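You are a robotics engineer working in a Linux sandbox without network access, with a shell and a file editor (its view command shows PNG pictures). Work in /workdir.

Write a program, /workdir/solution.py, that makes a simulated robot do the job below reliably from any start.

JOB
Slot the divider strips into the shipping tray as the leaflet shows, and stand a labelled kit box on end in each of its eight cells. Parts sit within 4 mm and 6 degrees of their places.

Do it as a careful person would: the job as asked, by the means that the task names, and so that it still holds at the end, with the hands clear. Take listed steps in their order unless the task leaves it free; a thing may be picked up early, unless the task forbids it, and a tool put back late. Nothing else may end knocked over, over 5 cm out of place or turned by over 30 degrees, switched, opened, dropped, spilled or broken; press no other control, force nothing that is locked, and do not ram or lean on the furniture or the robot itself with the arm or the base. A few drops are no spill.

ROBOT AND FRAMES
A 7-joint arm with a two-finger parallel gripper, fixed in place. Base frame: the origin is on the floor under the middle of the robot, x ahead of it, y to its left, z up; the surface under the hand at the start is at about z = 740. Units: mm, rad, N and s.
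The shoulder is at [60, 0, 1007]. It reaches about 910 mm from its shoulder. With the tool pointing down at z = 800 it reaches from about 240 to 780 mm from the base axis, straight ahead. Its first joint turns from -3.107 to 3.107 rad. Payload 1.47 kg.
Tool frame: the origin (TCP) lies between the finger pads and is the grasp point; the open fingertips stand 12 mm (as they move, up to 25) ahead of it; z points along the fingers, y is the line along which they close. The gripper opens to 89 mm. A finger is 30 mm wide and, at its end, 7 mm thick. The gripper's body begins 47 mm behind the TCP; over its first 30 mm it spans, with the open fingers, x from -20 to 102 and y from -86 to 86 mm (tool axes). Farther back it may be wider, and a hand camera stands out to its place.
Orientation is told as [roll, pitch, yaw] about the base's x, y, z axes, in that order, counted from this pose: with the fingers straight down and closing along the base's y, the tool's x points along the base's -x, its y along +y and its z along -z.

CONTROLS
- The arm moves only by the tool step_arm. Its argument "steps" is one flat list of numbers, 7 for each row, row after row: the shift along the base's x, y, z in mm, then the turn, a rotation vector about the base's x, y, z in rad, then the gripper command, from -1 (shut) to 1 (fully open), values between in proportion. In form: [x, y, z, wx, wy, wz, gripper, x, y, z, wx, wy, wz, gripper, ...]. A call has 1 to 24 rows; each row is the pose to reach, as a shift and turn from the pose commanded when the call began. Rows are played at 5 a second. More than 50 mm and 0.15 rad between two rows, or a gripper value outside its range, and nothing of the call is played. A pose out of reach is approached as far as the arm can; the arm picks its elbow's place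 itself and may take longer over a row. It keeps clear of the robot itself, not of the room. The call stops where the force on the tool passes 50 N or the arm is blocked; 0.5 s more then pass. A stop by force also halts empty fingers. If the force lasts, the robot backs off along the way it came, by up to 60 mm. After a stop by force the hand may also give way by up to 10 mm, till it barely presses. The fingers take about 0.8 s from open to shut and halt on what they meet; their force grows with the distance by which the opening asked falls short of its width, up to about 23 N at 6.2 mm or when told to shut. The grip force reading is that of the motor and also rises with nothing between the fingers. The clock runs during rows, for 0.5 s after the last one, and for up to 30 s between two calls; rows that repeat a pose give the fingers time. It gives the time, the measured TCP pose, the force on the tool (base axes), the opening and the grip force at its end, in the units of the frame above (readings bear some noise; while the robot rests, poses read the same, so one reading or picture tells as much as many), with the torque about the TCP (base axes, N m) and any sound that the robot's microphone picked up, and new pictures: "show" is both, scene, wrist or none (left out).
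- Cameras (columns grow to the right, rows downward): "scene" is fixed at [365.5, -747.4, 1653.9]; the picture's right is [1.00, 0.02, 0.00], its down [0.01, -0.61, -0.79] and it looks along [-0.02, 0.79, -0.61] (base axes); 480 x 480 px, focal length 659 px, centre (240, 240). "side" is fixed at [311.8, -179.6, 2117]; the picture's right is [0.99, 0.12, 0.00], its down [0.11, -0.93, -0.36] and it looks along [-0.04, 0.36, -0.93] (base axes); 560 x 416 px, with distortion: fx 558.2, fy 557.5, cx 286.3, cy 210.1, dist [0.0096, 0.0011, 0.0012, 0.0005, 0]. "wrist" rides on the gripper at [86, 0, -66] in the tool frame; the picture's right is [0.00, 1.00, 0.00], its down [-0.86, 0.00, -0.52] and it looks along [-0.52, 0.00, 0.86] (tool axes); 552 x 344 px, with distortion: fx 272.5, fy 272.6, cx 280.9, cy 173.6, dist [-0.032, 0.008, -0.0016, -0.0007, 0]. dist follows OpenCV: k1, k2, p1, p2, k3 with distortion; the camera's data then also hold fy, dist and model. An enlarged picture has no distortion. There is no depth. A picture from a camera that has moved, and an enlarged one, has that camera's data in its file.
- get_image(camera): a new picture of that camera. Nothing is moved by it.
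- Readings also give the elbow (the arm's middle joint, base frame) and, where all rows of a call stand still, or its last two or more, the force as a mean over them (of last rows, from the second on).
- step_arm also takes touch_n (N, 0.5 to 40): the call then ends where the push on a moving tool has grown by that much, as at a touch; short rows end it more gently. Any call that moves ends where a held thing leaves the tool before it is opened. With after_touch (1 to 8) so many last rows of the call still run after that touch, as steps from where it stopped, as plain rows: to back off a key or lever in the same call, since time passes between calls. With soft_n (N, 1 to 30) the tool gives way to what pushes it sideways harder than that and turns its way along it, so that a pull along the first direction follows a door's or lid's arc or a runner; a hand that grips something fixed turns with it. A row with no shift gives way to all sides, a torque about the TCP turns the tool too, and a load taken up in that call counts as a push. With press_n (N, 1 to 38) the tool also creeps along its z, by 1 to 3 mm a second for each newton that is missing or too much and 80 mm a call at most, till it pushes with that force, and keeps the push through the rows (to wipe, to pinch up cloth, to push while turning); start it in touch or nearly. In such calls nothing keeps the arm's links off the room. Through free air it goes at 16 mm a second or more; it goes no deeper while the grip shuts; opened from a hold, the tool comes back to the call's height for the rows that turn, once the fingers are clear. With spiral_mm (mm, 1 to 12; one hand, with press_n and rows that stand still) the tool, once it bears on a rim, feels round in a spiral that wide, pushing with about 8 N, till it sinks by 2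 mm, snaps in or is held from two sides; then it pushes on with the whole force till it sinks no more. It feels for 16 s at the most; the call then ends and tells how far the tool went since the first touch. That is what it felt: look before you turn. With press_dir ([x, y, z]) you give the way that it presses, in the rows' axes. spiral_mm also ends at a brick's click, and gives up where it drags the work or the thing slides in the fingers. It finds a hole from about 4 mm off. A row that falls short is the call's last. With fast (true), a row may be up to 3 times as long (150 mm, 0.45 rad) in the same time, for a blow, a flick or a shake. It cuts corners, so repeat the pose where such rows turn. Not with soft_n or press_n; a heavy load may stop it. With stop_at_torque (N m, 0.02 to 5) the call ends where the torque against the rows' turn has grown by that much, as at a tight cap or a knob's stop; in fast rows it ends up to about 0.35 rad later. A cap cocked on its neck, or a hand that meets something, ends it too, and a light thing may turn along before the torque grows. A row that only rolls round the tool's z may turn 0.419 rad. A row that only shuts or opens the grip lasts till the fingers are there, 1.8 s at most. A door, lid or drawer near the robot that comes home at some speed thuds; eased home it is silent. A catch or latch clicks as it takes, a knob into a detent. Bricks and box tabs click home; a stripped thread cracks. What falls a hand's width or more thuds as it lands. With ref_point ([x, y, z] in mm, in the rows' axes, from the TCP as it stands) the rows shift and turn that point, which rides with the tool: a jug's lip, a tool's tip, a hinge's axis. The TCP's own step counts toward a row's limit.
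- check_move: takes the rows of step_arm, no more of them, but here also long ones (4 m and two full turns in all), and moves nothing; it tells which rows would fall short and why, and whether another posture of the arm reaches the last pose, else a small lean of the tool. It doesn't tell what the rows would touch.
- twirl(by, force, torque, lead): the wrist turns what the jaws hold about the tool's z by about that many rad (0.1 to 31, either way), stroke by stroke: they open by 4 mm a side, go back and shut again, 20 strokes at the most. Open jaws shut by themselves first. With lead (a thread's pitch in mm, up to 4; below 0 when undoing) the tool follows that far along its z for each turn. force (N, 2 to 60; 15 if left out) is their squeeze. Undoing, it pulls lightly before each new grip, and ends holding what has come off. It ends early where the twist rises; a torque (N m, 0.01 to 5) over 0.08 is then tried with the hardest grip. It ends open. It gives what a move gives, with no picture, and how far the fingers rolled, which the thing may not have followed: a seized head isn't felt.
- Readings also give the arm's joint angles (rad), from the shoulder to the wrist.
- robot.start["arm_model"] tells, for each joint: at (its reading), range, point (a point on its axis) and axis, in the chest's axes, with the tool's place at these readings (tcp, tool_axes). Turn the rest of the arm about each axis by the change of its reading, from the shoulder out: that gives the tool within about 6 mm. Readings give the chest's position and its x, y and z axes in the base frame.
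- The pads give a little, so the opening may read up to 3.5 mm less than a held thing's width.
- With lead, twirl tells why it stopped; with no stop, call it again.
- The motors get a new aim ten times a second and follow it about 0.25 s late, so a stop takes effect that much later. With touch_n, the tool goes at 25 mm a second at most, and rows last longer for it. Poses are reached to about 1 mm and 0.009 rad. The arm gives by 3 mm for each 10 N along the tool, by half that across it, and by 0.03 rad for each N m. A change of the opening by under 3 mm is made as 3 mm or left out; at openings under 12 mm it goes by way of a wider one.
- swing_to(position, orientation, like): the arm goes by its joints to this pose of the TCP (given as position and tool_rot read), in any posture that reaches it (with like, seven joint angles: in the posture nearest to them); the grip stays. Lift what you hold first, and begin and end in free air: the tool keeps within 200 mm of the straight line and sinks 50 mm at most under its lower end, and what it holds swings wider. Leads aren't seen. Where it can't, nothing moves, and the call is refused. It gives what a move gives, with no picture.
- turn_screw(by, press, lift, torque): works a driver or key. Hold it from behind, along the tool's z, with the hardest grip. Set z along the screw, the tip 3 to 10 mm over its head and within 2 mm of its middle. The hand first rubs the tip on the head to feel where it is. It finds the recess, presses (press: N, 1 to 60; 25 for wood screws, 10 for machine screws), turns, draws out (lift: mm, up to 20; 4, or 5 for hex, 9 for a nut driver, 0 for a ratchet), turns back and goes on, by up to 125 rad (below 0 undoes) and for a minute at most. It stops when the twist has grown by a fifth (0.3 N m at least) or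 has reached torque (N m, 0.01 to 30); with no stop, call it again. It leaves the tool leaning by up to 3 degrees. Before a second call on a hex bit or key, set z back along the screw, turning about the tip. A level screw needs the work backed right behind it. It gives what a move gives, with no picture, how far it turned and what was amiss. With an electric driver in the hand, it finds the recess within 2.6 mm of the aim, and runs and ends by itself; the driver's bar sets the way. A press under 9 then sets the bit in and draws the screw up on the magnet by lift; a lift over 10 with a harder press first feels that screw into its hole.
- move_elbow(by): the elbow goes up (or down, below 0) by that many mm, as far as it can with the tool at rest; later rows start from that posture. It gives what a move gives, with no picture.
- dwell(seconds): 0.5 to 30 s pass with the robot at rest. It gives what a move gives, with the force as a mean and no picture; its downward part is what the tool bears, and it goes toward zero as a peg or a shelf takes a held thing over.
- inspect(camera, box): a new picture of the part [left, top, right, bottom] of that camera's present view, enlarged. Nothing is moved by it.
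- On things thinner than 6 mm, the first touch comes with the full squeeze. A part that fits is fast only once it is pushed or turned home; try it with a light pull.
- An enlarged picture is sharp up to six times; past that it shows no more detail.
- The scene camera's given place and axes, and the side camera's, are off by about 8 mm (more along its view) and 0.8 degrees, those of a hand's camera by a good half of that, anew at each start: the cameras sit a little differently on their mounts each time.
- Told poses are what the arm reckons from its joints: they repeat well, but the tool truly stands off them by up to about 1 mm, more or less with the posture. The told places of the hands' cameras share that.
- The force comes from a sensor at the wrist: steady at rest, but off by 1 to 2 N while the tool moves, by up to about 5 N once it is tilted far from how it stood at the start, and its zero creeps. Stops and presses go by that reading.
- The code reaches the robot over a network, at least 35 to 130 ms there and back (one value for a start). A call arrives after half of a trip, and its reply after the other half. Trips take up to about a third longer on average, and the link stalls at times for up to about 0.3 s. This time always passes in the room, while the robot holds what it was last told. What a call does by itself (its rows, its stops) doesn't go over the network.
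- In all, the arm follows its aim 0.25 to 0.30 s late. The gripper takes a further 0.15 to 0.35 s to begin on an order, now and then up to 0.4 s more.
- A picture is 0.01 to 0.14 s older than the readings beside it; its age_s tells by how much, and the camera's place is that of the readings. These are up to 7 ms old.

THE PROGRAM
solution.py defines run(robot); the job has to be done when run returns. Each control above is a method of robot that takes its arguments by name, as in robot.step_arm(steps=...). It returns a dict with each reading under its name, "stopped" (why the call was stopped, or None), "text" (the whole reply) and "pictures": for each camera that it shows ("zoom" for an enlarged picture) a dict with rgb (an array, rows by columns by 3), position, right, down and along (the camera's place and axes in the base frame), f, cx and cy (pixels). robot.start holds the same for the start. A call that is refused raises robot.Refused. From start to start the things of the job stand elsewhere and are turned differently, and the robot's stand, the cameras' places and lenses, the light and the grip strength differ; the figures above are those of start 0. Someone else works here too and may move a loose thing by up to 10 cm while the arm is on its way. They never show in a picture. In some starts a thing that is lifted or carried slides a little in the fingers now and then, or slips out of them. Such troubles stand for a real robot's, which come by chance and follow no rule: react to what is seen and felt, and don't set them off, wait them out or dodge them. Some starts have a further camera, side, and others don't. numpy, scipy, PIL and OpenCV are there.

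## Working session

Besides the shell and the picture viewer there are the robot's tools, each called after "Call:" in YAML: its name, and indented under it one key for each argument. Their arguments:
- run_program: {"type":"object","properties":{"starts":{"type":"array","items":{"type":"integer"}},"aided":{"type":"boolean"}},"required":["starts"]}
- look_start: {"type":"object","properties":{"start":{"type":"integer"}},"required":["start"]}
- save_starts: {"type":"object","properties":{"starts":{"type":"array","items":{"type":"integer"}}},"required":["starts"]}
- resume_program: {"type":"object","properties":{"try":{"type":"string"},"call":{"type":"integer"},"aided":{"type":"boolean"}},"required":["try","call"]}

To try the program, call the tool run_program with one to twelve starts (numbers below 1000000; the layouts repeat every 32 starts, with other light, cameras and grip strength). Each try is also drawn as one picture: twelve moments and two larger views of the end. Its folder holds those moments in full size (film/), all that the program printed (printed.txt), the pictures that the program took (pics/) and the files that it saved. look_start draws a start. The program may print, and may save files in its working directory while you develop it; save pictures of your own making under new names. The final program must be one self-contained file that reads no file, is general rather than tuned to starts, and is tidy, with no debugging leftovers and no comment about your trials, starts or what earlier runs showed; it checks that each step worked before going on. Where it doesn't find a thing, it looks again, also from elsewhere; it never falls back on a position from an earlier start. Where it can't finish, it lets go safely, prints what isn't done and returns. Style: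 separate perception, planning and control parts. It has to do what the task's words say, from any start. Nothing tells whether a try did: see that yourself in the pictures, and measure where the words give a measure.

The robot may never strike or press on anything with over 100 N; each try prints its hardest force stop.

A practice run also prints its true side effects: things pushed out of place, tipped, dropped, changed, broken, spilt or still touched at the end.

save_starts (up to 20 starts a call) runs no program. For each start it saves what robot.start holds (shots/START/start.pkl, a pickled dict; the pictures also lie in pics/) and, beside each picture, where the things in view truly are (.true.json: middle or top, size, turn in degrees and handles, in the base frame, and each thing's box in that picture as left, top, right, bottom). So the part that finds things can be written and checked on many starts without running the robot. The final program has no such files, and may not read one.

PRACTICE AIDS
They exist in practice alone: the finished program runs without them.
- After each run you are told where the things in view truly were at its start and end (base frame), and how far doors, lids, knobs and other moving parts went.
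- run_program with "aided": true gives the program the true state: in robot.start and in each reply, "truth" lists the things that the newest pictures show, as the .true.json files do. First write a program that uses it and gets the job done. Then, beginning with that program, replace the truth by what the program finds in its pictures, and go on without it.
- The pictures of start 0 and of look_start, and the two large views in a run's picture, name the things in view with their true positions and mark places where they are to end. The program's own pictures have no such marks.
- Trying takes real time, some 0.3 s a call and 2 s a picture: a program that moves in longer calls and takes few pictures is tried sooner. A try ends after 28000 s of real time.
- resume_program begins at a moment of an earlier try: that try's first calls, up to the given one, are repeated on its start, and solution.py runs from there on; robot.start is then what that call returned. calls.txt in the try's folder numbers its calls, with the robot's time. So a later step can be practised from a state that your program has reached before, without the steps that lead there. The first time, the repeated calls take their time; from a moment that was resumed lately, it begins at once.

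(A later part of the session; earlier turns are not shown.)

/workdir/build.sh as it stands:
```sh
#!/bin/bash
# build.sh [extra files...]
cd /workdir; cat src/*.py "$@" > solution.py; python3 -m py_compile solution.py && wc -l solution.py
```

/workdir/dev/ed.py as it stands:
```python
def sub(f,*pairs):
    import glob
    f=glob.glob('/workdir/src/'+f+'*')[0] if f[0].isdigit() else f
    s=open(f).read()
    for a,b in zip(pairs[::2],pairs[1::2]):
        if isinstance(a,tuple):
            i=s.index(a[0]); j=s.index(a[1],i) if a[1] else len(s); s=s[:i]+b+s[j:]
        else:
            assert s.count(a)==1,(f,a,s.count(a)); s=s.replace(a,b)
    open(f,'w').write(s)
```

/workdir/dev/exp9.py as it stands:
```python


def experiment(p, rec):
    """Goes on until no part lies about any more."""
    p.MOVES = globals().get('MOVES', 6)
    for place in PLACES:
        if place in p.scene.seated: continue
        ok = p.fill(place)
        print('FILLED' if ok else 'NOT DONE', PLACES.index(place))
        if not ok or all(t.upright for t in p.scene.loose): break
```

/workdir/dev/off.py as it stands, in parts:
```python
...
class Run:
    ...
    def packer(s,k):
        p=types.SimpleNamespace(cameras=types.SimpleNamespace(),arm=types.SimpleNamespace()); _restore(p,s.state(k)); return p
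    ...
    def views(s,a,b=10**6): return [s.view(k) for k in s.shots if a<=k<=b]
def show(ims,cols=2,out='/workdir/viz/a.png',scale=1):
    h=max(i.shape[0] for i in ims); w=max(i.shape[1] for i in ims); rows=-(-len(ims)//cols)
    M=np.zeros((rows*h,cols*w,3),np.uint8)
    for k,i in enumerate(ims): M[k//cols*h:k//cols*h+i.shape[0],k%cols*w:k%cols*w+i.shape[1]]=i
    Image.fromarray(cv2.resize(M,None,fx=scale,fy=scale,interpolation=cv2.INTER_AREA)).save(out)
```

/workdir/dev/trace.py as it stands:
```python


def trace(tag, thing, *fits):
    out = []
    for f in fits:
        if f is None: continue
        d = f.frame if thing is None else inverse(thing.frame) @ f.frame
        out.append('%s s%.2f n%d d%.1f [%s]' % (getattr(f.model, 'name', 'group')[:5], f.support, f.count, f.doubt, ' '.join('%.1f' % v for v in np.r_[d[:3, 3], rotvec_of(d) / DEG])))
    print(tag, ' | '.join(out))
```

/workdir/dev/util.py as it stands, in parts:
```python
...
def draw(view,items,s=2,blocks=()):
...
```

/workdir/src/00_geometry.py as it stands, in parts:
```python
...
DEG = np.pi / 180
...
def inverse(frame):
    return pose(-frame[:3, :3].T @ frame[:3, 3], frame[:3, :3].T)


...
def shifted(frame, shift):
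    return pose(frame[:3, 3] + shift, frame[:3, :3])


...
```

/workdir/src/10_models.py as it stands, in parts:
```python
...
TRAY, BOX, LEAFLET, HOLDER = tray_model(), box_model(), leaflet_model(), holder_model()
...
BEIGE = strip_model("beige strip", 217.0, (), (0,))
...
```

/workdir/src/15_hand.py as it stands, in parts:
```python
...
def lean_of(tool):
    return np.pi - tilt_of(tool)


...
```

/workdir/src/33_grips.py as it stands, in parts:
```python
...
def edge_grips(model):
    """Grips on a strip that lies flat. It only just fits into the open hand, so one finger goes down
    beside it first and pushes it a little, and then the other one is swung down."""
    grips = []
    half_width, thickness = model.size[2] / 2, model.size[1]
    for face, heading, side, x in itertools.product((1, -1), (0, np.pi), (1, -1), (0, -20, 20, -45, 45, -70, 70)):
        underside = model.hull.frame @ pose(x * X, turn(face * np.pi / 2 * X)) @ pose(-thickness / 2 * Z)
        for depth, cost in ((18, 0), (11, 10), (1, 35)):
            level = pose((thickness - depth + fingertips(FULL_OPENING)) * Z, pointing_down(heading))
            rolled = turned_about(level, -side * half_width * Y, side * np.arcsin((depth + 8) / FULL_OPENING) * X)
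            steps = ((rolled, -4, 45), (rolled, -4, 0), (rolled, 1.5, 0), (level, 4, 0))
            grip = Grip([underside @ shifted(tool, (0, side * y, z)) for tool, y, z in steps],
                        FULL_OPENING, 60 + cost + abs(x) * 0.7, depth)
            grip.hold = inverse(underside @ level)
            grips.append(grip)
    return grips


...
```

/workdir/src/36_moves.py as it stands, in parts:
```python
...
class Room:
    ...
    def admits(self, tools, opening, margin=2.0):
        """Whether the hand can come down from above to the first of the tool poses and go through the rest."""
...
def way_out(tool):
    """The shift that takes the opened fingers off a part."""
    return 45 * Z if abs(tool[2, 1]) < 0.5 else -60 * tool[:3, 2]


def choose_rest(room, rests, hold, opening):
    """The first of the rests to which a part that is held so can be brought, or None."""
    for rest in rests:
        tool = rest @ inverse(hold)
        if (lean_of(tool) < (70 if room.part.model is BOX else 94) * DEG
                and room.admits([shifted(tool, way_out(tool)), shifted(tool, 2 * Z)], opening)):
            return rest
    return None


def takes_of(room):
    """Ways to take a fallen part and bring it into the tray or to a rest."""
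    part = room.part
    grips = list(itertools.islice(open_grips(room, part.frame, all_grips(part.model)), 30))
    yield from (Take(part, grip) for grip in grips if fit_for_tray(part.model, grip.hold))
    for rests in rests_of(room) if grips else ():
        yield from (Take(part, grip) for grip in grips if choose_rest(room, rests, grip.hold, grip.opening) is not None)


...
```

```bash
cd /workdir && cut -c1-170 runs/032_start47/printed.txt | head -70
```

```text
resumed 028_start47 99
--- place 0 Take [539.83 142.38 835.56] tilt 89 cost 92 open 89.0 depth 18 lean 1 
  #100 t243 [296.8, 366.7, 993.6] [-0.157, 0.161, -1.962] [-0.3, 0.5, 0.4] 88.4 
  #101 t247 [495.7, 153.5, 929.3] [-0.305, -0.007, 2.78] [-0.3, 0.8, 0.0] 88.4 
confirm white s0.99 n141 d0.2 [-0.0 -0.0 -0.2 -0.0 0.0 -0.0]
  #103 t249 [495.4, 152.9, 889.4] [-0.311, 0.002, 2.78] [-0.2, 0.8, 0.1] 88.4 
  #104 t251 [495.0, 152.9, 844.6] [-0.302, 0.005, 2.78] [-0.2, 0.5, 0.0] 88.4 
  #105 t256 [500.4, 161.6, 832.1] [-0.01, -0.002, 2.777] [-0.3, 0.4, 0.1] 88.4 
  #106 t257 [500.4, 161.6, 832.5] [-0.01, 0.0, 2.777] [-0.5, 0.4, 0.4] 87.6 
  #107 t259 [499.7, 161.5, 856.0] [-0.01, 0.0, 2.777] [-0.2, 0.4, 0.0] 87.6 
hold white s0.78 n204 d0.2 [1.5 0.0 0.1 -0.7 -0.1 -0.2] | white s0.78 n204 d0.2 [1.5 0.0 0.1 -0.6 -0.1 -0.2]
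rest [130.21 395.29 892.  ] tilt 90 lean 1 
  #110 t265 [500.1, 161.7, 920.2] [-0.01, -0.002, 2.777] [-0.2, 0.4, -0.2] 87.6 
  #111 t269 [368.1, 313.8, 919.4] [0.005, 0.003, -1.428] [0.0, 0.3, -0.1] 87.6 
  #112 t274 [193.8, 388.1, 920.7] [-0.007, -0.004, 0.648] [-0.2, 0.2, -0.1] 87.6 
  #113 t275 [193.3, 388.2, 905.0] [-0.015, -0.002, 0.647] [-0.3, 0.4, 0.3] 87.6 
hold white s0.80 n236 d0.2 [-0.8 2.8 -0.2 0.8 0.1 2.5] | white s0.79 n234 d0.2 [-0.9 2.8 -0.2 0.8 0.1 2.5]
  #116 t277 [192.9, 387.9, 896.0] [0.003, 0.044, 0.648] [-0.1, 0.3, 0.0] 87.6 
  #117 t278 [193.4, 388.1, 890.3] [0.003, 0.045, 0.648] [-0.3, 0.4, 0.8] 87.6 row 5: the force on the tool changed by as much a
  #118 t280 [193.4, 388.1, 890.3] [0.003, 0.045, 0.648] [0.0, 0.3, 0.2] 88.8 
  #119 t282 [193.3, 387.6, 935.6] [0.003, 0.045, 0.648] [-0.2, 0.6, 0.1] 88.8 
--- place 0 Take [156.81 360.24 892.  ] tilt 90 cost 11 open 26.0 depth None lean 90 
  #120 t284 [193.3, 387.5, 952.1] [0.003, 0.042, 0.649] [0.0, 0.6, 0.3] 26.0 
  #121 t288 [227.7, 348.3, 951.6] [-0.021, 0.787, -0.927] [0.1, 1.4, 1.6] 26.0 
  #122 t292 [254.8, 304.8, 952.0] [-1.576, -0.003, -2.491] [0.6, 2.3, 2.8] 26.0 
  #123 t294 [254.2, 306.6, 892.3] [-1.565, 0.0, -2.49] [0.9, 2.0, 3.1] 26.0 
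  #124 t298 [211.7, 361.7, 892.3] [-1.571, 0.0, -2.492] [0.5, 2.0, 3.1] 26.0 
confirm white s0.67 n116 d0.7 [-0.5 -0.1 -1.4 -0.0 0.4 -0.1]
  #127 t299 [211.9, 361.5, 892.2] [-1.571, 0.0, -2.494] [0.5, 2.0, 3.0] 4.0 
  #128 t301 [212.5, 361.4, 915.7] [-1.571, 0.0, -2.494] [0.8, 2.1, 2.8] 4.0 
hold white s0.81 n102 d1.1 [-0.5 0.1 -0.7 0.0 0.1 0.1] | white s0.82 n103 d1.0 [-0.4 0.1 -0.9 0.0 0.0 0.1]
  #131 t304 [212.7, 361.4, 955.3] [-1.571, 0.0, -2.494] [0.5, 2.0, 2.7] 4.0 
  #132 t308 [446.5, 317.3, 954.9] [-0.002, 0.0, -2.3] [-0.5, 0.4, 0.2] 4.0 
  #133 t309 [447.4, 316.4, 909.9] [-0.007, -0.007, -2.301] [-0.2, 0.5, 0.1] 4.0 
hold white s0.88 n285 d0.2 [-0.5 -0.1 2.3 0.1 -0.1 0.0] | white s0.88 n285 d0.2 [-0.5 -0.1 2.3 0.1 -0.1 0.0]
confirm tray s0.92 n515 d0.1 [0.0 -0.2 0.0 0.0 0.0 0.0]
  #136 t312 [445.9, 316.5, 907.8] [0.005, -0.006, -2.292] [-0.2, 0.5, -0.2] 4.0 
  #137 t313 [446.1, 316.6, 907.7] [0.005, -0.005, -2.3] [-0.3, 0.6, -0.3] 4.0 
  #138 t315 [446.3, 316.2, 907.7] [-0.007, -0.007, -2.301] [-0.4, 0.5, -0.2] 4.0 
  #139 t316 [446.5, 316.4, 890.8] [-0.002, 0.0, -2.291] [-0.3, 0.4, 0.3] 4.0 
hold white s0.89 n284 d0.2 [-0.0 0.1 0.1 0.1 -0.0 -0.0] | white s0.89 n284 d0.2 [-0.0 0.1 0.1 0.1 -0.0 -0.0]
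confirm tray s0.91 n525 d0.1 [-0.2 0.0 0.0 0.0 0.0 0.0]
  #142 t318 [446.7, 316.2, 891.1] [0.005, -0.004, -2.301] [-0.3, 0.5, 0.1] 4.0 
  #143 t320 [446.0, 316.3, 889.8] [0.0, -0.005, -2.295] [-0.4, 0.3, 0.0] 4.0 
  #144 t321 [446.0, 316.4, 891.1] [0.0, -0.005, -2.295] [-0.2, 0.7, 0.1] 4.0 
  #145 t325 [446.5, 316.2, 823.4] [-0.007, 0.0, -2.295] [-0.3, 0.3, 0.4] 4.0 row 2: the force on the tool changed by as much a
left 0.6 
  #146 t326 [446.5, 316.3, 823.4] [-0.007, 0.0, -2.295] [-0.4, 0.3, 0.3] 16.0 
  #147 t329 [446.3, 315.8, 868.6] [-0.007, 0.0, -2.295] [-0.4, 0.4, 0.2] 16.0 
  #148 t331 [446.4, 316.3, 980.2] [-0.005, 0.003, -2.295] [-0.3, 0.4, 0.2] 88.8 
  #150 t333 [394.2, 362.4, 990.0] [-0.005, 0.002, -2.295] [-0.4, 0.4, 0.2] 88.8 
  #153 t334 [394.2, 362.6, 989.7] [-0.007, 0.002, -2.295] [-0.3, 0.4, 0.2] 88.8 
confirm tray s0.93 n1061 d0.1 [-0.2 0.2 0.0 0.0 0.0 0.1]
at place white s0.92 n594 d0.2 [0.1 0.1 0.3 0.6 -0.0 -0.0]
FILLED 0
cpu 9.310211414 MB 144
                                                                                                                                                                          
```

```bash
cd /workdir && python3 - <<'EOF'
exec(open('/workdir/dev/ed.py').read())
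sub('36',('def choose_rest','def takes_of'),'''def choose_rest(room, rests, hold, opening):
    """The first of the rests to which a part that is held so can be brought, or None.

    The fingertips may land a little before a strip does.
    """
    most_lean, slack = (70, 2) if room.part.model is BOX else (94, 9)
    for rest in rests:
        tool = rest @ inverse(hold)
        if lean_of(tool) < most_lean * DEG and room.admits([shifted(tool, way_out(tool)), shifted(tool, slack * Z)], opening):
            return rest
    return None


''')
sub('33','((18, 0), (11, 10), (1, 35))','((16, 0), (10, 8), (1, 45))')
EOF
./build.sh dev/trace.py dev/exp9.py dev/harness.py; python3 dev/t10.py 028 | grep -v then
cat > dev/brief.sh <<'EOF'
#!/bin/bash
cd /workdir; for a in "$@"; do for d in runs/$a*; do echo "== ${d#runs/}"; grep -E "^--- |^rest|Looking again|DROP|FILLED|DONE|CRASH|heard|Error|Not done" $d/printed.txt | cut -c1-150; done; done
EOF
chmod +x dev/brief.sh
```

```text
2218 solution.py
028_start44 157 0.2 3.5 Take [579.44 193.74 818.29] tilt 84 cost 68 open 89.0 depth 10 lean 28 final False
028_start45 67 0.2 3.4 Take [595.76 -90.72 742.43] tilt 90 cost 154 open 89.0 depth 1 lean 0 final False
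028_start46 99 0.2 2.5 Take [601.93 186.4  789.  ] tilt 0 cost 0 open 20.0 depth None lean 0 final True
028_start47 99 0.2 3.5 Take [539.83 142.38 835.56] tilt 89 cost 92 open 89.0 depth 16 lean 1 final False
028_start48 161 0.2 3.2 Take [602.5  138.08 759.83] tilt 91 cost 68 open 89.0 depth 10 lean 9 final False
028_start49 127 0.2 3.2 Take [666.27 187.56 805.29] tilt 90 cost 68 open 89.0 depth 10 lean 22 final False
028_start51 119 0.2 3.4 Take [615.29 185.79 802.52] tilt 90 cost 100 open 89.0 depth 10 lean 20 final False
028_start64 148 0.2 1.1 Take [521.08  73.18 789.  ] tilt 0 cost 0 open 20.0 depth None lean 0 final True
028_start65 186 0.2 3.5 Take [649.4  272.87 764.59] tilt 90 cost 105 open 89.0 depth 1 lean 0 final False
028_start67 82 0.2 0.2 Slide [537.75  82.19 789.95] tilt 43 by [-48.47  12.29   0.  ]
```

Call:
resume_program:
  try: "028_start44"
  call: 157
  aided: true

```text
start 44: the program ran to its end; ended at 352 s after 56 calls; force stops 0; side effects: none; picture: runs/033_start44/film.png
truly, at the start (base frame, mm): shipping tray middle [463.0, 283.0, 775.0], turned -49.0 degrees; white divider strip middle [568.0, 46.0, 789.0], turned -52.0 degrees; beige divider strip middle [615.0, 83.0, 789.0], turned -52.0 degrees; beige divider strip middle [662.0, 120.0, 789.0], turned -52.0 degrees; beige divider strip middle [709.0, 158.0, 789.0], turned -52.0 degrees; labelled kit box middle [219.0, 384.0, 815.0], turned -63.0 degrees; labelled kit box middle [297.0, 423.0, 815.0], turned -34.0 degrees; labelled kit box middle [351.0, 478.0, 815.0], turned -47.0 degrees; labelled kit box middle [406.0, 550.0, 815.0], turned -63.0 degrees; labelled kit box middle [115.0, 484.0, 815.0], turned -38.0 degrees; labelled kit box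 middle [152.0, 559.0, 815.0], turned -36.0 degrees; labelled kit box middle [224.0, 601.0, 815.0], turned -51.0 degrees; labelled kit box middle [294.0, 629.0, 815.0], turned -38.0 degrees
truly, at the end (base frame, mm): shipping tray middle [463.0, 283.0, 775.0], turned -49.0 degrees; white divider strip middle [463.0, 284.0, 791.0], turned 41.0 degrees; beige divider strip middle [501.0, 316.0, 791.0], turned -49.0 degrees; beige divider strip middle [463.0, 284.0, 791.0], turned -49.0 degrees; beige divider strip middle [425.0, 251.0, 791.0], turned -49.0 degrees; labelled kit box middle [218.0, 385.0, 815.0], turned -64.0 degrees; labelled kit box middle [297.0, 423.0, 815.0], turned -34.0 degrees; labelled kit box middle [351.0, 478.0, 815.0], turned -47.0 degrees; labelled kit box middle [406.0, 550.0, 815.0], turned -63.0 degrees; labelled kit box middle [115.0, 484.0, 815.0], turned -38.0 degrees; labelled kit box middle [152.0, 559.0, 815.0], turned -36.0 degrees; labelled kit box middle [224.0, 601.0, 815.0], turned -51.0 degrees; labelled kit box middle [294.0, 629.0, 815.0], turned -38.0 degrees; strip holder middle [638.0, 101.0, 751.0], turned -51.0 degrees; leaflet middle [705.0, 403.0, 873.0], turned -46.0 degrees
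```

Call:
resume_program:
  try: "028_start45"
  call: 67
  aided: true

```text
start 45: the program ran to its end; ended at 234 s after 44 calls; force stops 0; side effects: none; picture: runs/034_start45/film.png
truly, at the start (base frame, mm): shipping tray middle [520.0, 214.0, 775.0], turned -42.0 degrees; white divider strip middle [653.0, -35.0, 789.0], turned -50.0 degrees; beige divider strip middle [699.0, 4.0, 789.0], turned -50.0 degrees; beige divider strip middle [745.0, 42.0, 789.0], turned -50.0 degrees; beige divider strip middle [791.0, 81.0, 789.0], turned -50.0 degrees; labelled kit box middle [294.0, 290.0, 815.0], turned -49.0 degrees; labelled kit box middle [345.0, 375.0, 815.0], turned -45.0 degrees; labelled kit box middle [407.0, 420.0, 815.0], turned -35.0 degrees; labelled kit box middle [518.0, 472.0, 815.0], turned -46.0 degrees; labelled kit box middle [207.0, 394.0, 815.0], turned -25.0 degrees; labelled kit box middle [260.0, 454.0, 815.0], turned -46.0 degrees; labelled kit box middle [276.0, 531.0, 815.0], turned -38.0 degrees; labelled kit box middle [491.0, 610.0, 815.0], turned 79.0 degrees
truly, at the end (base frame, mm): shipping tray middle [520.0, 214.0, 775.0], turned -42.0 degrees; white divider strip middle [597.0, -91.0, 742.0], turned -40.0 degrees; beige divider strip middle [699.0, 4.0, 789.0], turned -50.0 degrees; beige divider strip middle [745.0, 43.0, 789.0], turned -50.0 degrees; beige divider strip middle [791.0, 81.0, 789.0], turned -50.0 degrees; labelled kit box middle [294.0, 290.0, 815.0], turned -49.0 degrees; labelled kit box middle [345.0, 375.0, 815.0], turned -45.0 degrees; labelled kit box middle [407.0, 420.0, 815.0], turned -35.0 degrees; labelled kit box middle [518.0, 472.0, 815.0], turned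 -46.0 degrees; labelled kit box middle [207.0, 394.0, 815.0], turned -25.0 degrees; labelled kit box middle [260.0, 454.0, 815.0], turned -46.0 degrees; labelled kit box middle [276.0, 531.0, 815.0], turned -38.0 degrees; labelled kit box middle [491.0, 610.0, 815.0], turned 79.0 degrees
```

Call:
resume_program:
  try: "028_start48"
  call: 161
  aided: true

```text
start 48: the program ran to its end; ended at 671 s after 164 calls; force stops 0; side effects: none; picture: runs/035_start48/film.png
truly, at the start (base frame, mm): shipping tray middle [472.0, 348.0, 775.0], turned -45.0 degrees; white divider strip middle [670.0, 42.0, 789.0], turned -13.0 degrees; beige divider strip middle [684.0, 101.0, 789.0], turned -13.0 degrees; beige divider strip middle [698.0, 159.0, 789.0], turned -13.0 degrees; beige divider strip middle [711.0, 217.0, 789.0], turned -13.0 degrees; labelled kit box middle [234.0, 402.0, 815.0], turned -47.0 degrees; labelled kit box middle [292.0, 448.0, 815.0], turned -39.0 degrees; labelled kit box middle [354.0, 510.0, 815.0], turned -63.0 degrees; labelled kit box middle [503.0, 587.0, 815.0], turned -28.0 degrees; labelled kit box middle [142.0, 505.0, 815.0], turned -41.0 degrees; labelled kit box middle [203.0, 565.0, 815.0], turned -55.0 degrees; labelled kit box middle [233.0, 636.0, 815.0], turned -51.0 degrees; labelled kit box middle [386.0, 689.0, 815.0], turned -33.0 degrees
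truly, at the end (base frame, mm): shipping tray middle [473.0, 348.0, 775.0], turned -46.0 degrees; white divider strip middle [473.0, 348.0, 791.0], turned 44.0 degrees; beige divider strip middle [250.0, 401.0, 892.0], turned 27.0 degrees; beige divider strip middle [438.0, 313.0, 791.0], turned -46.0 degrees; beige divider strip middle [509.0, 383.0, 791.0], turned 134.0 degrees; labelled kit box middle [235.0, 402.0, 815.0], turned -47.0 degrees; labelled kit box middle [292.0, 448.0, 815.0], turned -39.0 degrees; labelled kit box middle [354.0, 510.0, 815.0], turned -63.0 degrees; labelled kit box middle [503.0, 587.0, 815.0], turned -28.0 degrees; labelled kit box middle [142.0, 505.0, 815.0], turned -41.0 degrees; labelled kit box middle [203.0, 565.0, 815.0], turned -55.0 degrees; labelled kit box middle [233.0, 636.0, 815.0], turned -51.0 degrees; labelled kit box middle [386.0, 689.0, 815.0], turned -33.0 degrees; strip holder middle [691.0, 130.0, 751.0], turned -13.0 degrees; leaflet middle [752.0, 425.0, 873.0], turned -46.0 degrees
```

Call:
resume_program:
  try: "028_start49"
  call: 127
  aided: true

```text
start 49: the program ran to its end; ended at 324 s after 56 calls; force stops 0; side effects: none; picture: runs/036_start49/film.png
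truly, at the start (base frame, mm): shipping tray middle [496.0, 284.0, 775.0], turned -45.0 degrees; white divider strip middle [595.0, -2.0, 789.0], turned -35.0 degrees; beige divider strip middle [630.0, 47.0, 789.0], turned -35.0 degrees; beige divider strip middle [664.0, 96.0, 789.0], turned -35.0 degrees; beige divider strip middle [699.0, 145.0, 789.0], turned -35.0 degrees; labelled kit box middle [273.0, 320.0, 815.0], turned -64.0 degrees; labelled kit box middle [321.0, 383.0, 815.0], turned -48.0 degrees; labelled kit box middle [373.0, 448.0, 815.0], turned -61.0 degrees; labelled kit box middle [414.0, 518.0, 815.0], turned -53.0 degrees; labelled kit box middle [174.0, 411.0, 815.0], turned -49.0 degrees; labelled kit box middle [224.0, 486.0, 815.0], turned -50.0 degrees; labelled kit box middle [237.0, 566.0, 815.0], turned -47.0 degrees; labelled kit box middle [406.0, 643.0, 815.0], turned -43.0 degrees
truly, at the end (base frame, mm): shipping tray middle [496.0, 283.0, 775.0], turned -45.0 degrees; white divider strip middle [496.0, 283.0, 791.0], turned 45.0 degrees; beige divider strip middle [630.0, 46.0, 789.0], turned -35.0 degrees; beige divider strip middle [497.0, 283.0, 791.0], turned 135.0 degrees; beige divider strip middle [532.0, 319.0, 791.0], turned -45.0 degrees; labelled kit box middle [273.0, 320.0, 815.0], turned -64.0 degrees; labelled kit box middle [321.0, 383.0, 815.0], turned -48.0 degrees; labelled kit box middle [373.0, 448.0, 815.0], turned -61.0 degrees; labelled kit box middle [414.0, 518.0, 815.0], turned -53.0 degrees; labelled kit box middle [174.0, 411.0, 815.0], turned -49.0 degrees; labelled kit box middle [224.0, 486.0, 815.0], turned -50.0 degrees; labelled kit box middle [237.0, 566.0, 815.0], turned -47.0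 degrees; labelled kit box middle [406.0, 643.0, 815.0], turned -43.0 degrees; strip holder middle [647.0, 71.0, 751.0], turned -35.0 degrees; leaflet middle [716.0, 409.0, 873.0], turned -43.0 degrees
```

```bash
cd /workdir && dev/brief.sh 033 034 035 036
```

```text
== 033_start44
--- place 3 Take [579.44 193.74 818.29] tilt 84 cost 68 open 89.0 depth 10 lean 28 
rest [201.17 419.02 892.  ] tilt 90 lean 1 
--- place 3 Take [220.9 379.7 892. ] tilt 90 cost 15 open 26.0 depth None lean 90 
FILLED 3
== 034_start45
--- place 0 Take [595.76 -90.72 742.43] tilt 90 cost 154 open 89.0 depth 1 lean 0 
Looking again: the fingers didn't get past the white strip.
Looking again: no white strip is there to be taken.
Looking again: no white strip is there to be taken.
NOT DONE 0
== 035_start48
--- place 3 Take [602.5  138.08 759.83] tilt 91 cost 68 open 89.0 depth 10 lean 9 
Looking again: there is no room to put the beige strip down.
--- place 3 Take [601.52 134.77 759.7 ] tilt 91 cost 82 open 89.0 depth 10 lean 9 
rest [207.82 429.33 892.  ] tilt 90 lean 1 
--- place 3 Take [237.86 397.18 892.  ] tilt 90 cost 15 open 26.0 depth None lean 90 
Looking again: the beige strip wasn't made out in the fingers.
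rest [215.89 435.1  892.  ] tilt 90 lean 89 
--- place 3 Take [473.5  348.39 791.43] tilt 0 cost 0 open 20.0 depth None lean 0 
FILLED 3
== 036_start49
--- place 2 Take [666.27 187.56 805.29] tilt 90 cost 68 open 89.0 depth 10 lean 22 
rest [256.01 354.06 892.  ] tilt 90 lean 0 
--- place 2 Take [275.36 314.54 892.  ] tilt 90 cost 11 open 26.0 depth None lean 90 
FILLED 2
```

```bash
cd /workdir && cut -c1-170 runs/034_start45/printed.txt | grep -v "^  #[0-9][0-9][0-9] " | head -40; echo; cut -c1-170 runs/035_start48/printed.txt | head -18;  grep -n -A14 "^--- place 3 Take .237" runs/035_start48/printed.txt | cut -c1-170; grep -v "^  #" runs/035_start48/printed.txt | tail -32 | cut -c1-250 | head -16
```

```text
resumed 028_start45 67
--- place 0 Take [595.76 -90.72 742.43] tilt 90 cost 154 open 89.0 depth 1 lean 0 
  #68 t146 [467.3, 324.4, 952.0] [-0.127, 0.009, -1.957] [0.1, 0.2, 0.4] 88.8 
  #69 t150 [537.5, -51.5, 845.1] [-0.101, -0.004, 2.459] [0.1, 0.3, -0.4] 88.8 
confirm white s0.90 n103 d0.3 [0.1 0.0 0.6 -0.0 0.1 -0.0]
  #71 t152 [537.8, -50.7, 804.6] [-0.101, -0.004, 2.461] [-0.1, -0.3, -0.3] 88.8 
  #72 t154 [537.1, -51.6, 767.9] [-0.103, -0.004, 2.452] [0.1, -0.2, -0.2] 88.8 
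  #73 t157 [538.1, -50.9, 753.1] [-0.103, 0.007, 2.461] [-0.2, -0.2, -0.5] 88.8 
  #74 t158 [538.5, -50.6, 750.6] [-0.108, 0.007, 2.462] [-1.4, 0.5, 4.0] 89.2 
  #75 t163 [543.9, -45.2, 751.7] [-0.007, 0.0, 2.453] [-0.5, -0.3, 2.0] 89.2 row 18: the force on the tool changed by as much 
Looking again: the fingers didn't get past the white strip.
  #76 t164 [543.5, -45.6, 751.8] [-0.01, 0.0, 2.452] [0.9, -0.7, 2.0] 88.8 
  #77 t166 [543.3, -45.8, 796.0] [-0.005, 0.0, 2.452] [-0.1, -0.2, 0.0] 88.8 
  #78 t169 [542.8, -45.6, 1109.7] [-0.005, 0.0, 2.452] [0.4, 0.1, -0.2] 88.8 
  #79 t173 [468.0, 190.2, 1110.1] [0.0, 0.004, -1.134] [0.1, -0.5, 0.0] 88.8 
  #80 t177 [508.6, -334.3, 1058.9] [-0.004, 0.295, -2.182] [0.1, 0.0, -0.5] 88.8 
  #82 t179 [597.1, -160.3, 1059.2] [0.005, 0.298, -1.829] [-0.4, -0.2, -0.3] 88.8 
  #84 t182 [618.6, 33.1, 1058.8] [-0.004, 0.305, -1.487] [-0.5, -0.1, 0.1] 88.8 
  #86 t184 [573.7, 222.1, 1058.5] [0.0, 0.295, -1.14] [-0.3, 0.2, 0.6] 88.8 
  #88 t187 [467.4, 384.8, 1059.1] [0.003, 0.302, -0.784] [-0.3, 0.0, 1.0] 88.8 
  #90 t190 [310.4, 500.4, 1058.3] [-0.002, 0.299, -0.436] [0.2, 0.0, 1.0] 88.8 
  #92 t192 [124.9, 555.4, 1059.0] [0.004, 0.3, -0.079] [0.1, 0.1, 1.2] 88.8 
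find tray tray s0.93 n1258 d0.1 [0.2 -0.1 0.0 0.0 0.0 -0.0]
at place white s0.11 n59 d1.3 [4.4 -2.3 -3.4 0.8 0.7 0.8]
at place beige s0.07 n36 d1.4 [0.7 7.6 -6.1 -0.1 -2.0 0.7]
at place beige s0.06 n35 d1.5 [-0.6 -0.2 -5.9 -0.0 -0.6 1.9]
at place beige s0.15 n76 d1.3 [-2.3 -5.6 -6.6 0.1 1.1 -0.6]
at place kit b s0.10 n65 d5.1 [8.9 8.2 -1.9 0.8 -0.4 3.4]
at place kit b s0.02 n11 d3.9 [-6.1 0.1 9.5 0.2 0.0 -0.3]
at place kit b s0.04 n22 d4.4 [-7.7 -8.1 9.7 0.5 -0.2 0.7]
at place kit b s0.07 n33 d3.4 [-9.6 -6.9 -4.2 0.3 0.9 -0.5]
at place kit b s0.08 n44 d3.4 [-4.2 5.6 9.8 0.9 0.6 -0.1]
at place kit b s0.02 n14 d5.7 [9.1 8.5 -10.4 0.1 -1.1 -1.2]
at place kit b s0.03 n21 d3.3 [7.4 -0.6 -0.3 -0.3 -0.8 2.6]
at place kit b s0.13 n79 d2.9 [9.3 1.1 -10.8 -0.2 -1.1 -0.1]
fixture leafl s0.97 n143 d0.3 [706.5 258.1 740.0 0.0 0.0 -46.0] | leafl s0.81 n95 d0.4 [783.7 178.3 740.0 0.0 0.0 -45.9]
notch 0.98 
confirm beige s0.88 n451 d0.2 [0.0 0.0 0.0 0.0 0.0 0.0]
notch 0.98 
confirm beige s0.82 n405 d0.2 [0.0 0.0 0.0 0.0 0.0 -0.0]

resumed 028_start48 161
--- place 3 Take [602.5  138.08 759.83] tilt 91 cost 68 open 89.0 depth 10 lean 9 
  #162 t282 [377.5, 458.5, 957.9] [-0.089, -0.145, -1.681] [-0.4, -0.3, 0.1] 88.9 
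  #163 t286 [595.3, 146.2, 857.1] [0.19, 0.161, 2.799] [-0.2, -0.4, 0.4] 88.9 
confirm beige s0.99 n145 d0.2 [-0.6 0.1 -0.6 -0.0 -0.0 0.0]
  #165 t289 [595.4, 147.2, 817.0] [0.19, 0.159, 2.801] [-0.4, -0.5, 0.4] 88.9 
  #166 t291 [602.4, 145.0, 772.3] [0.189, 0.161, 2.799] [-0.1, -0.4, 0.3] 88.9 
  #167 t295 [600.8, 135.4, 763.8] [-0.014, 0.155, 2.801] [-0.1, -0.4, -0.1] 88.9 
  #168 t297 [600.8, 135.1, 764.1] [-0.014, 0.155, 2.801] [0.1, -0.5, 0.2] 88.1 
  #169 t299 [599.7, 134.7, 787.9] [-0.014, 0.155, 2.801] [-0.3, -0.3, -0.1] 88.1 
hold beige s0.85 n217 d0.2 [2.7 1.6 0.8 1.7 -0.5 -0.2] | beige s0.80 n209 d0.2 [3.0 0.9 0.6 1.4 -0.7 0.1]
Looking again: there is no room to put the beige strip down.
  #172 t309 [600.5, 134.9, 779.9] [-0.014, 0.155, 2.801] [0.1, -0.1, -0.2] 88.1 
  #173 t310 [600.0, 134.8, 779.8] [-0.014, 0.155, 2.801] [0.0, -0.1, 0.2] 88.9 
  #174 t312 [600.2, 135.3, 825.0] [-0.014, 0.155, 2.801] [-0.1, 0.0, 0.1] 88.9 
  #175 t316 [600.2, 135.5, 1110.1] [-0.014, 0.155, 2.8] [0.1, -0.4, -0.1] 88.9 
  #176 t319 [404.2, 290.2, 1110.3] [0.0, -0.005, -0.873] [-0.2, -0.3, -0.2] 88.9 
  #177 t321 [558.1, 154.4, 1024.0] [0.002, 0.002, -0.45] [-0.1, 0.1, -0.2] 88.9 
65:--- place 3 Take [237.86 397.18 892.  ] tilt 90 cost 15 open 26.0 depth None lean 90 
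66-  #220 t431 [275.3, 290.7, 921.6] [-1.573, 0.0, -2.391] [-1.0, 1.5, -1.1] 25.7 
67-  #221 t433 [275.4, 292.0, 892.1] [-1.573, -0.002, -2.39] [-0.8, 1.5, -0.8] 25.7 
68-  #222 t436 [226.3, 342.7, 892.0] [-1.562, 0.0, -2.39] [-0.9, 1.2, -0.6] 25.7 
69-confirm beige s0.51 n77 d1.2 [-9.1 -2.8 0.5 0.5 0.1 -1.4]
70-  #225 t438 [226.3, 342.8, 892.3] [-1.566, 0.002, -2.389] [-0.7, 1.0, -0.6] 3.9 
71-  #226 t440 [226.7, 342.8, 915.8] [-1.564, 0.002, -2.389] [-0.7, 1.2, -1.2] 3.9 
72-hold beige s0.50 n64 d2.7 [-7.3 0.5 3.7 0.1 1.6 0.9] | beige s0.45 n70 d3.1 [-20.0 0.4 8.2 -0.1 7.2 0.7]
73-Looking again: the beige strip wasn't made out in the fingers.
74-rest [215.89 435.1  892.  ] tilt 90 lean 89 
75-  #229 t448 [226.7, 342.8, 940.7] [-1.564, 0.0, -2.389] [-1.0, 1.1, -1.0] 3.9 
76-  #230 t449 [218.5, 351.7, 940.8] [-1.557, 0.026, -2.648] [-0.7, 1.1, -1.3] 3.9 
77-  #231 t451 [218.8, 351.7, 910.8] [-1.557, 0.026, -2.656] [-0.7, 1.1, -1.2] 3.9 
78-hold beige s0.54 n68 d2.2 [-5.9 2.4 -1.1 1.7 0.7 1.2] | beige s0.52 n63 d2.6 [-24.0 0.2 5.7 -0.0 7.5 0.5]
79-  #234 t452 [224.2, 352.8, 902.0] [-1.532, 0.005, -2.665] [-0.9, 1.3, -0.8] 3.9 
at place beige s0.13 n235 d0.5 [5.5 7.0 -6.6 0.2 1.2 -0.2]
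at place kit b s0.12 n152 d2.2 [10.8 -3.5 -10.2 0.8 -2.5 1.8]
at place kit b s0.12 n155 d2.2 [-1.3 -4.4 -5.9 0.3 0.2 0.5]
at place kit b s0.09 n154 d1.8 [9.8 4.4 -8.7 -0.9 -1.0 0.4]
at place kit b s0.13 n231 d2.2 [-1.9 -4.3 -12.3 0.7 0.1 -0.4]
at place kit b s0.14 n211 d1.6 [-1.5 -5.6 -0.5 -0.6 0.9 -0.0]
at place kit b s0.10 n154 d2.0 [-5.6 -6.3 -3.5 -0.6 1.1 0.2]
at place kit b s0.07 n142 d1.5 [-8.1 4.8 -2.0 -0.8 0.1 1.5]
at place kit b s0.15 n265 d1.8 [-7.9 -4.0 -12.8 0.8 1.4 -0.2]
fixture leafl s0.93 n567 d0.1 [682.6 359.6 740.0 0.0 0.0 -46.3] | leafl s0.73 n441 d0.2 [689.7 352.1 740.0 0.0 0.0 -46.3]
fixture strip s0.97 n1739 d0.1 [691.4 129.8 740.0 0.0 0.0 167.0] | strip s0.97 n1739 d0.1 [691.4 129.8 740.0 0.0 0.0 -13.0]
lying 30 lines 20334 guesses kit b s0.00 n0 dinf [864.1 245.6 769.9 -67.1 -60.1 2.9] | kit b s0.33 n151 d1.1 [851.8 236.4 790.1 70.9 -111.5 -112.6] | kit b s0.43 n134 d2.7 [755.5 350.9 764.4 1.9 97.6 -70.1] | kit b s0.36 n161 d0.9 [760.6 347.1 771.8 
  marks -0.00 0.04 
add kit b s0.50 n308 d0.7 [854.0 243.7 781.4 60.4 -100.2 -113.1]
lying 30 lines 31464 guesses beige s0.80 n878 d0.9 [512.4 387.1 747.8 3.1 -1.3 -45.5] | beige s0.80 n878 d0.9 [512.4 387.1 747.8 -1.6 -3.8 134.4] | beige s0.78 n589 d0.4 [548.9 424.0 766.9 37.8 -15.4 -43.8] | beige s0.78 n592 d0.4 [548.9 424.0 766.9 
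  marks 0.00 0.00 
```

```bash
cd /workdir && grep -E "^stock|^add|^lying|^notch|^---|Looking" runs/034_start45/printed.txt | cut -c1-330 | head -8; echo;  grep -E "^stock|^add|^notch|^---|Looking|^at place beige s0.[5-9]|^confirm beige" runs/035_start48/printed.txt | cut -c1-400 | tail -28; python3 - <<'EOF'
exec(open('/workdir/dev/off.py').read())
R=Run('035_start48')
V=R.views(222,228)
st=R.packer(222).scene
s=[t for t in st.loose if t.model is BEIGE][0]
ims=[draw(v,[(BEIGE,s.frame)],1 if v.cam=='wrist' else 1) for v in V]
print([i.shape for i in ims]); show(ims,2)
for v in V: print([(t['centre'],t['tilt']) for t in v.truth if 'beige' in t['name'] and t['centre'][2]>850])
EOF
```

```text
--- place 0 Take [595.76 -90.72 742.43] tilt 90 cost 154 open 89.0 depth 1 lean 0 
Looking again: the fingers didn't get past the white strip.
notch 0.98 
notch 0.98 
notch 0.98 
notch nan 
lying 30 lines 36550 guesses white s0.98 n656 d0.2 [626.0 -56.9 743.2 86.4 -31.5 -31.3] | white s0.98 n657 d0.2 [626.0 -56.9 743.2 -38.1 -104.5 103.7] | white s0.99 n661 d0.2 [626.0 -56.9 743.4 86.5 -31.5 -31.2] | white s0.98 n659 d0.2 [626.0 -56.9 743.2 -38.1 -104.5 103.7] | white s0.97 n657 d0.2 [626.1 -56.9 743.2 -38.0 -104.5
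add white s0.98 n658 d0.2 [626.0 -56.9 743.2 86.4 -31.5 -31.2]

--- place 3 Take [602.5  138.08 759.83] tilt 91 cost 68 open 89.0 depth 10 lean 9 
confirm beige s0.99 n145 d0.2 [-0.6 0.1 -0.6 -0.0 -0.0 0.0]
Looking again: there is no room to put the beige strip down.
add beige s0.92 n1453 d0.1 [616.0 176.3 760.3 88.2 -22.1 -8.1]
stock [('kit b', 292.0, 448.0, 0), ('kit b', 354.0, 510.0, 0), ('kit b', 503.0, 587.0, 0), ('kit b', 233.0, 636.0, 0), ('kit b', 203.0, 565.0, 0), ('kit b', 385.0, 690.0, 0), ('kit b', 141.0, 505.0, 0), ('kit b', 234.0, 402.0, 0), ('beige', 602.0, 135.0, 91), ('leafl', 735.0, 410.0, 0), ('strip', 691.0, 130.0, 0)] 
--- place 3 Take [601.52 134.77 759.7 ] tilt 91 cost 82 open 89.0 depth 10 lean 9 
confirm beige s0.99 n135 d0.2 [-0.2 0.0 -0.6 -0.0 -0.0 0.0]
--- place 3 Take [237.86 397.18 892.  ] tilt 90 cost 15 open 26.0 depth None lean 90 
confirm beige s0.51 n77 d1.2 [-9.1 -2.8 0.5 0.5 0.1 -1.4]
Looking again: the beige strip wasn't made out in the fingers.
add kit b s0.00 n0 d5.5 [863.2 244.7 753.9 -76.6 -51.3 10.1]
add beige s0.91 n351 d0.7 [473.0 349.2 746.1 0.5 -0.4 134.4]
stock [('kit b', 503.0, 587.0, 0), ('kit b', 354.0, 510.0, 0), ('kit b', 202.0, 565.0, 0), ('kit b', 233.0, 636.0, 0), ('kit b', 385.0, 690.0, 0), ('kit b', 141.0, 505.0, 0), ('beige', 473.0, 349.0, 0), ('leafl', 735.0, 409.0, 0), ('strip', 691.0, 130.0, 0)] 
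add kit b s0.37 n318 d0.7 [753.1 353.1 777.2 -29.1 101.8 -93.9]
add beige s0.91 n797 d0.3 [473.5 348.5 747.1 -0.1 -0.2 134.4]
stock [('kit b', 385.0, 690.0, 0), ('kit b', 503.0, 587.0, 0), ('kit b', 354.0, 510.0, 0), ('kit b', 202.0, 565.0, 0), ('kit b', 233.0, 636.0, 0), ('kit b', 141.0, 505.0, 0), ('beige', 473.0, 348.0, 0), ('leafl', 735.0, 410.0, 0), ('strip', 691.0, 130.0, 0)] 
add kit b s0.50 n308 d0.7 [854.0 243.7 781.4 60.4 -100.2 -113.1]
add beige s0.90 n1096 d0.3 [473.6 348.4 747.4 -0.2 -0.1 134.4]
stock [('kit b', 203.0, 565.0, 0), ('kit b', 385.0, 690.0, 0), ('kit b', 503.0, 587.0, 0), ('kit b', 233.0, 636.0, 0), ('kit b', 141.0, 505.0, 0), ('kit b', 354.0, 510.0, 0), ('beige', 473.0, 348.0, 0), ('leafl', 735.0, 410.0, 0), ('strip', 691.0, 130.0, 0)] 
--- place 3 Take [473.5  348.39 791.43] tilt 0 cost 0 open 20.0 depth None lean 0 
confirm beige s0.89 n158 d0.2 [-1.6 0.1 -0.0 -0.0 -0.0 0.1]
confirm beige s0.82 n80 d0.9 [-1.6 0.1 -0.1 0.1 -0.0 0.0]
at place beige s0.95 n481 d0.2 [0.2 0.1 0.2 -0.1 0.2 -0.0]
[(347, 552, 3), (480, 480, 3), (347, 552, 3), (480, 480, 3)]
[([238.0, 396.0, 892.0], 90)]
[([238.0, 396.0, 892.0], 90)]
[([239.0, 396.0, 916.0], 90)]
[([239.0, 396.0, 916.0], 90)]
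```

View /workdir/viz/a.png

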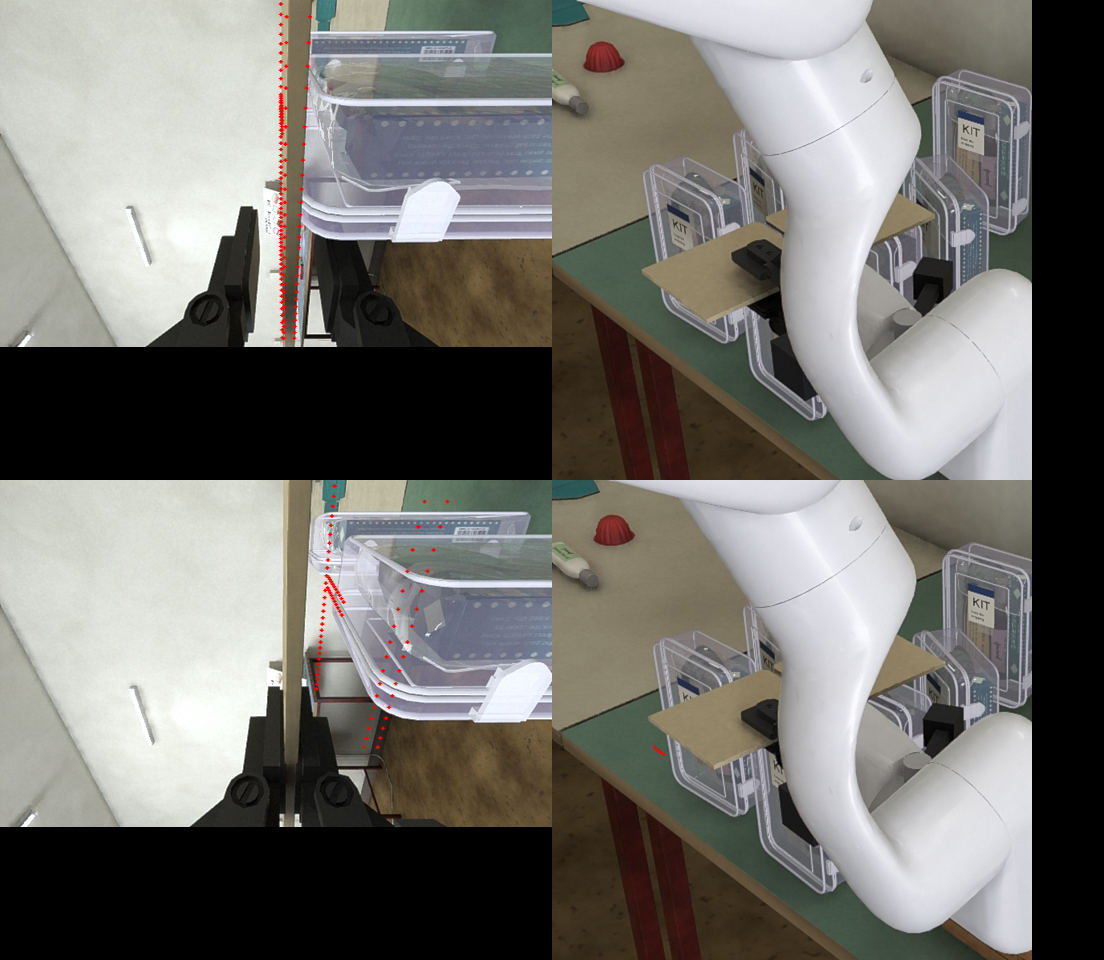

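```bash
cd /workdir && python3 - <<'EOF'
import glob,re,numpy as np
rows=[]
for f in glob.glob('runs/02[1-9]*/printed.txt')+glob.glob('runs/03*/printed.txt'):
    for l in open(f):
        m=re.match(r'hold (\w+).* s([\d.]+) n(\d+) d([\d.]+) \[.*\| .* s([\d.]+) n(\d+) d([\d.]+)',l)
        if m:
            a=list(map(float,m.groups()[1:])); rows.append((m.group(1),*(a[3:] if a[4]>1.05*a[1] else a[:3]),f))
for k in ('white','beige','kit'):
    A=np.array([r[1:4] for r in rows if r[0]==k]); print(k,len(A)); print(np.percentile(A,[0,1,5,50,95,99,100],axis=0).T)
print([r for r in rows if r[3]>1.3])
EOF
```

```text
white 120
[[4.6000e-01 5.9000e-01 6.3900e-01 8.8000e-01 9.7050e-01 9.9000e-01
  1.0000e+00]
 [1.0200e+02 1.0519e+02 1.3985e+02 2.8700e+02 3.5320e+02 3.8124e+02
  3.8600e+02]
 [2.0000e-01 2.0000e-01 2.0000e-01 2.0000e-01 4.0000e-01 5.0000e-01
  1.1000e+00]]
beige 273
[[4.5000e-01 5.5440e-01 7.0800e-01 8.8000e-01 9.4400e-01 9.6000e-01
  9.7000e-01]
 [6.8000e+01 8.9440e+01 1.5460e+02 2.6900e+02 3.3820e+02 3.5212e+02
  3.5800e+02]
 [1.0000e-01 2.0000e-01 2.0000e-01 2.0000e-01 4.0000e-01 9.9600e-01
  3.1000e+00]]
kit 321
[[5.600e-01 5.800e-01 6.100e-01 7.400e-01 8.600e-01 8.800e-01 9.000e-01]
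 [1.910e+02 2.100e+02 2.590e+02 3.680e+02 4.420e+02 4.632e+02 4.760e+02]
 [3.000e-01 3.000e-01 3.000e-01 4.000e-01 6.000e-01 7.000e-01 8.000e-01]]
[('beige', 0.65, 107.0, 1.5, 'runs/033_start44/printed.txt'), ('beige', 0.45, 70.0, 3.1, 'runs/035_start48/printed.txt'), ('beige', 0.54, 68.0, 2.2, 'runs/035_start48/printed.txt')]
```

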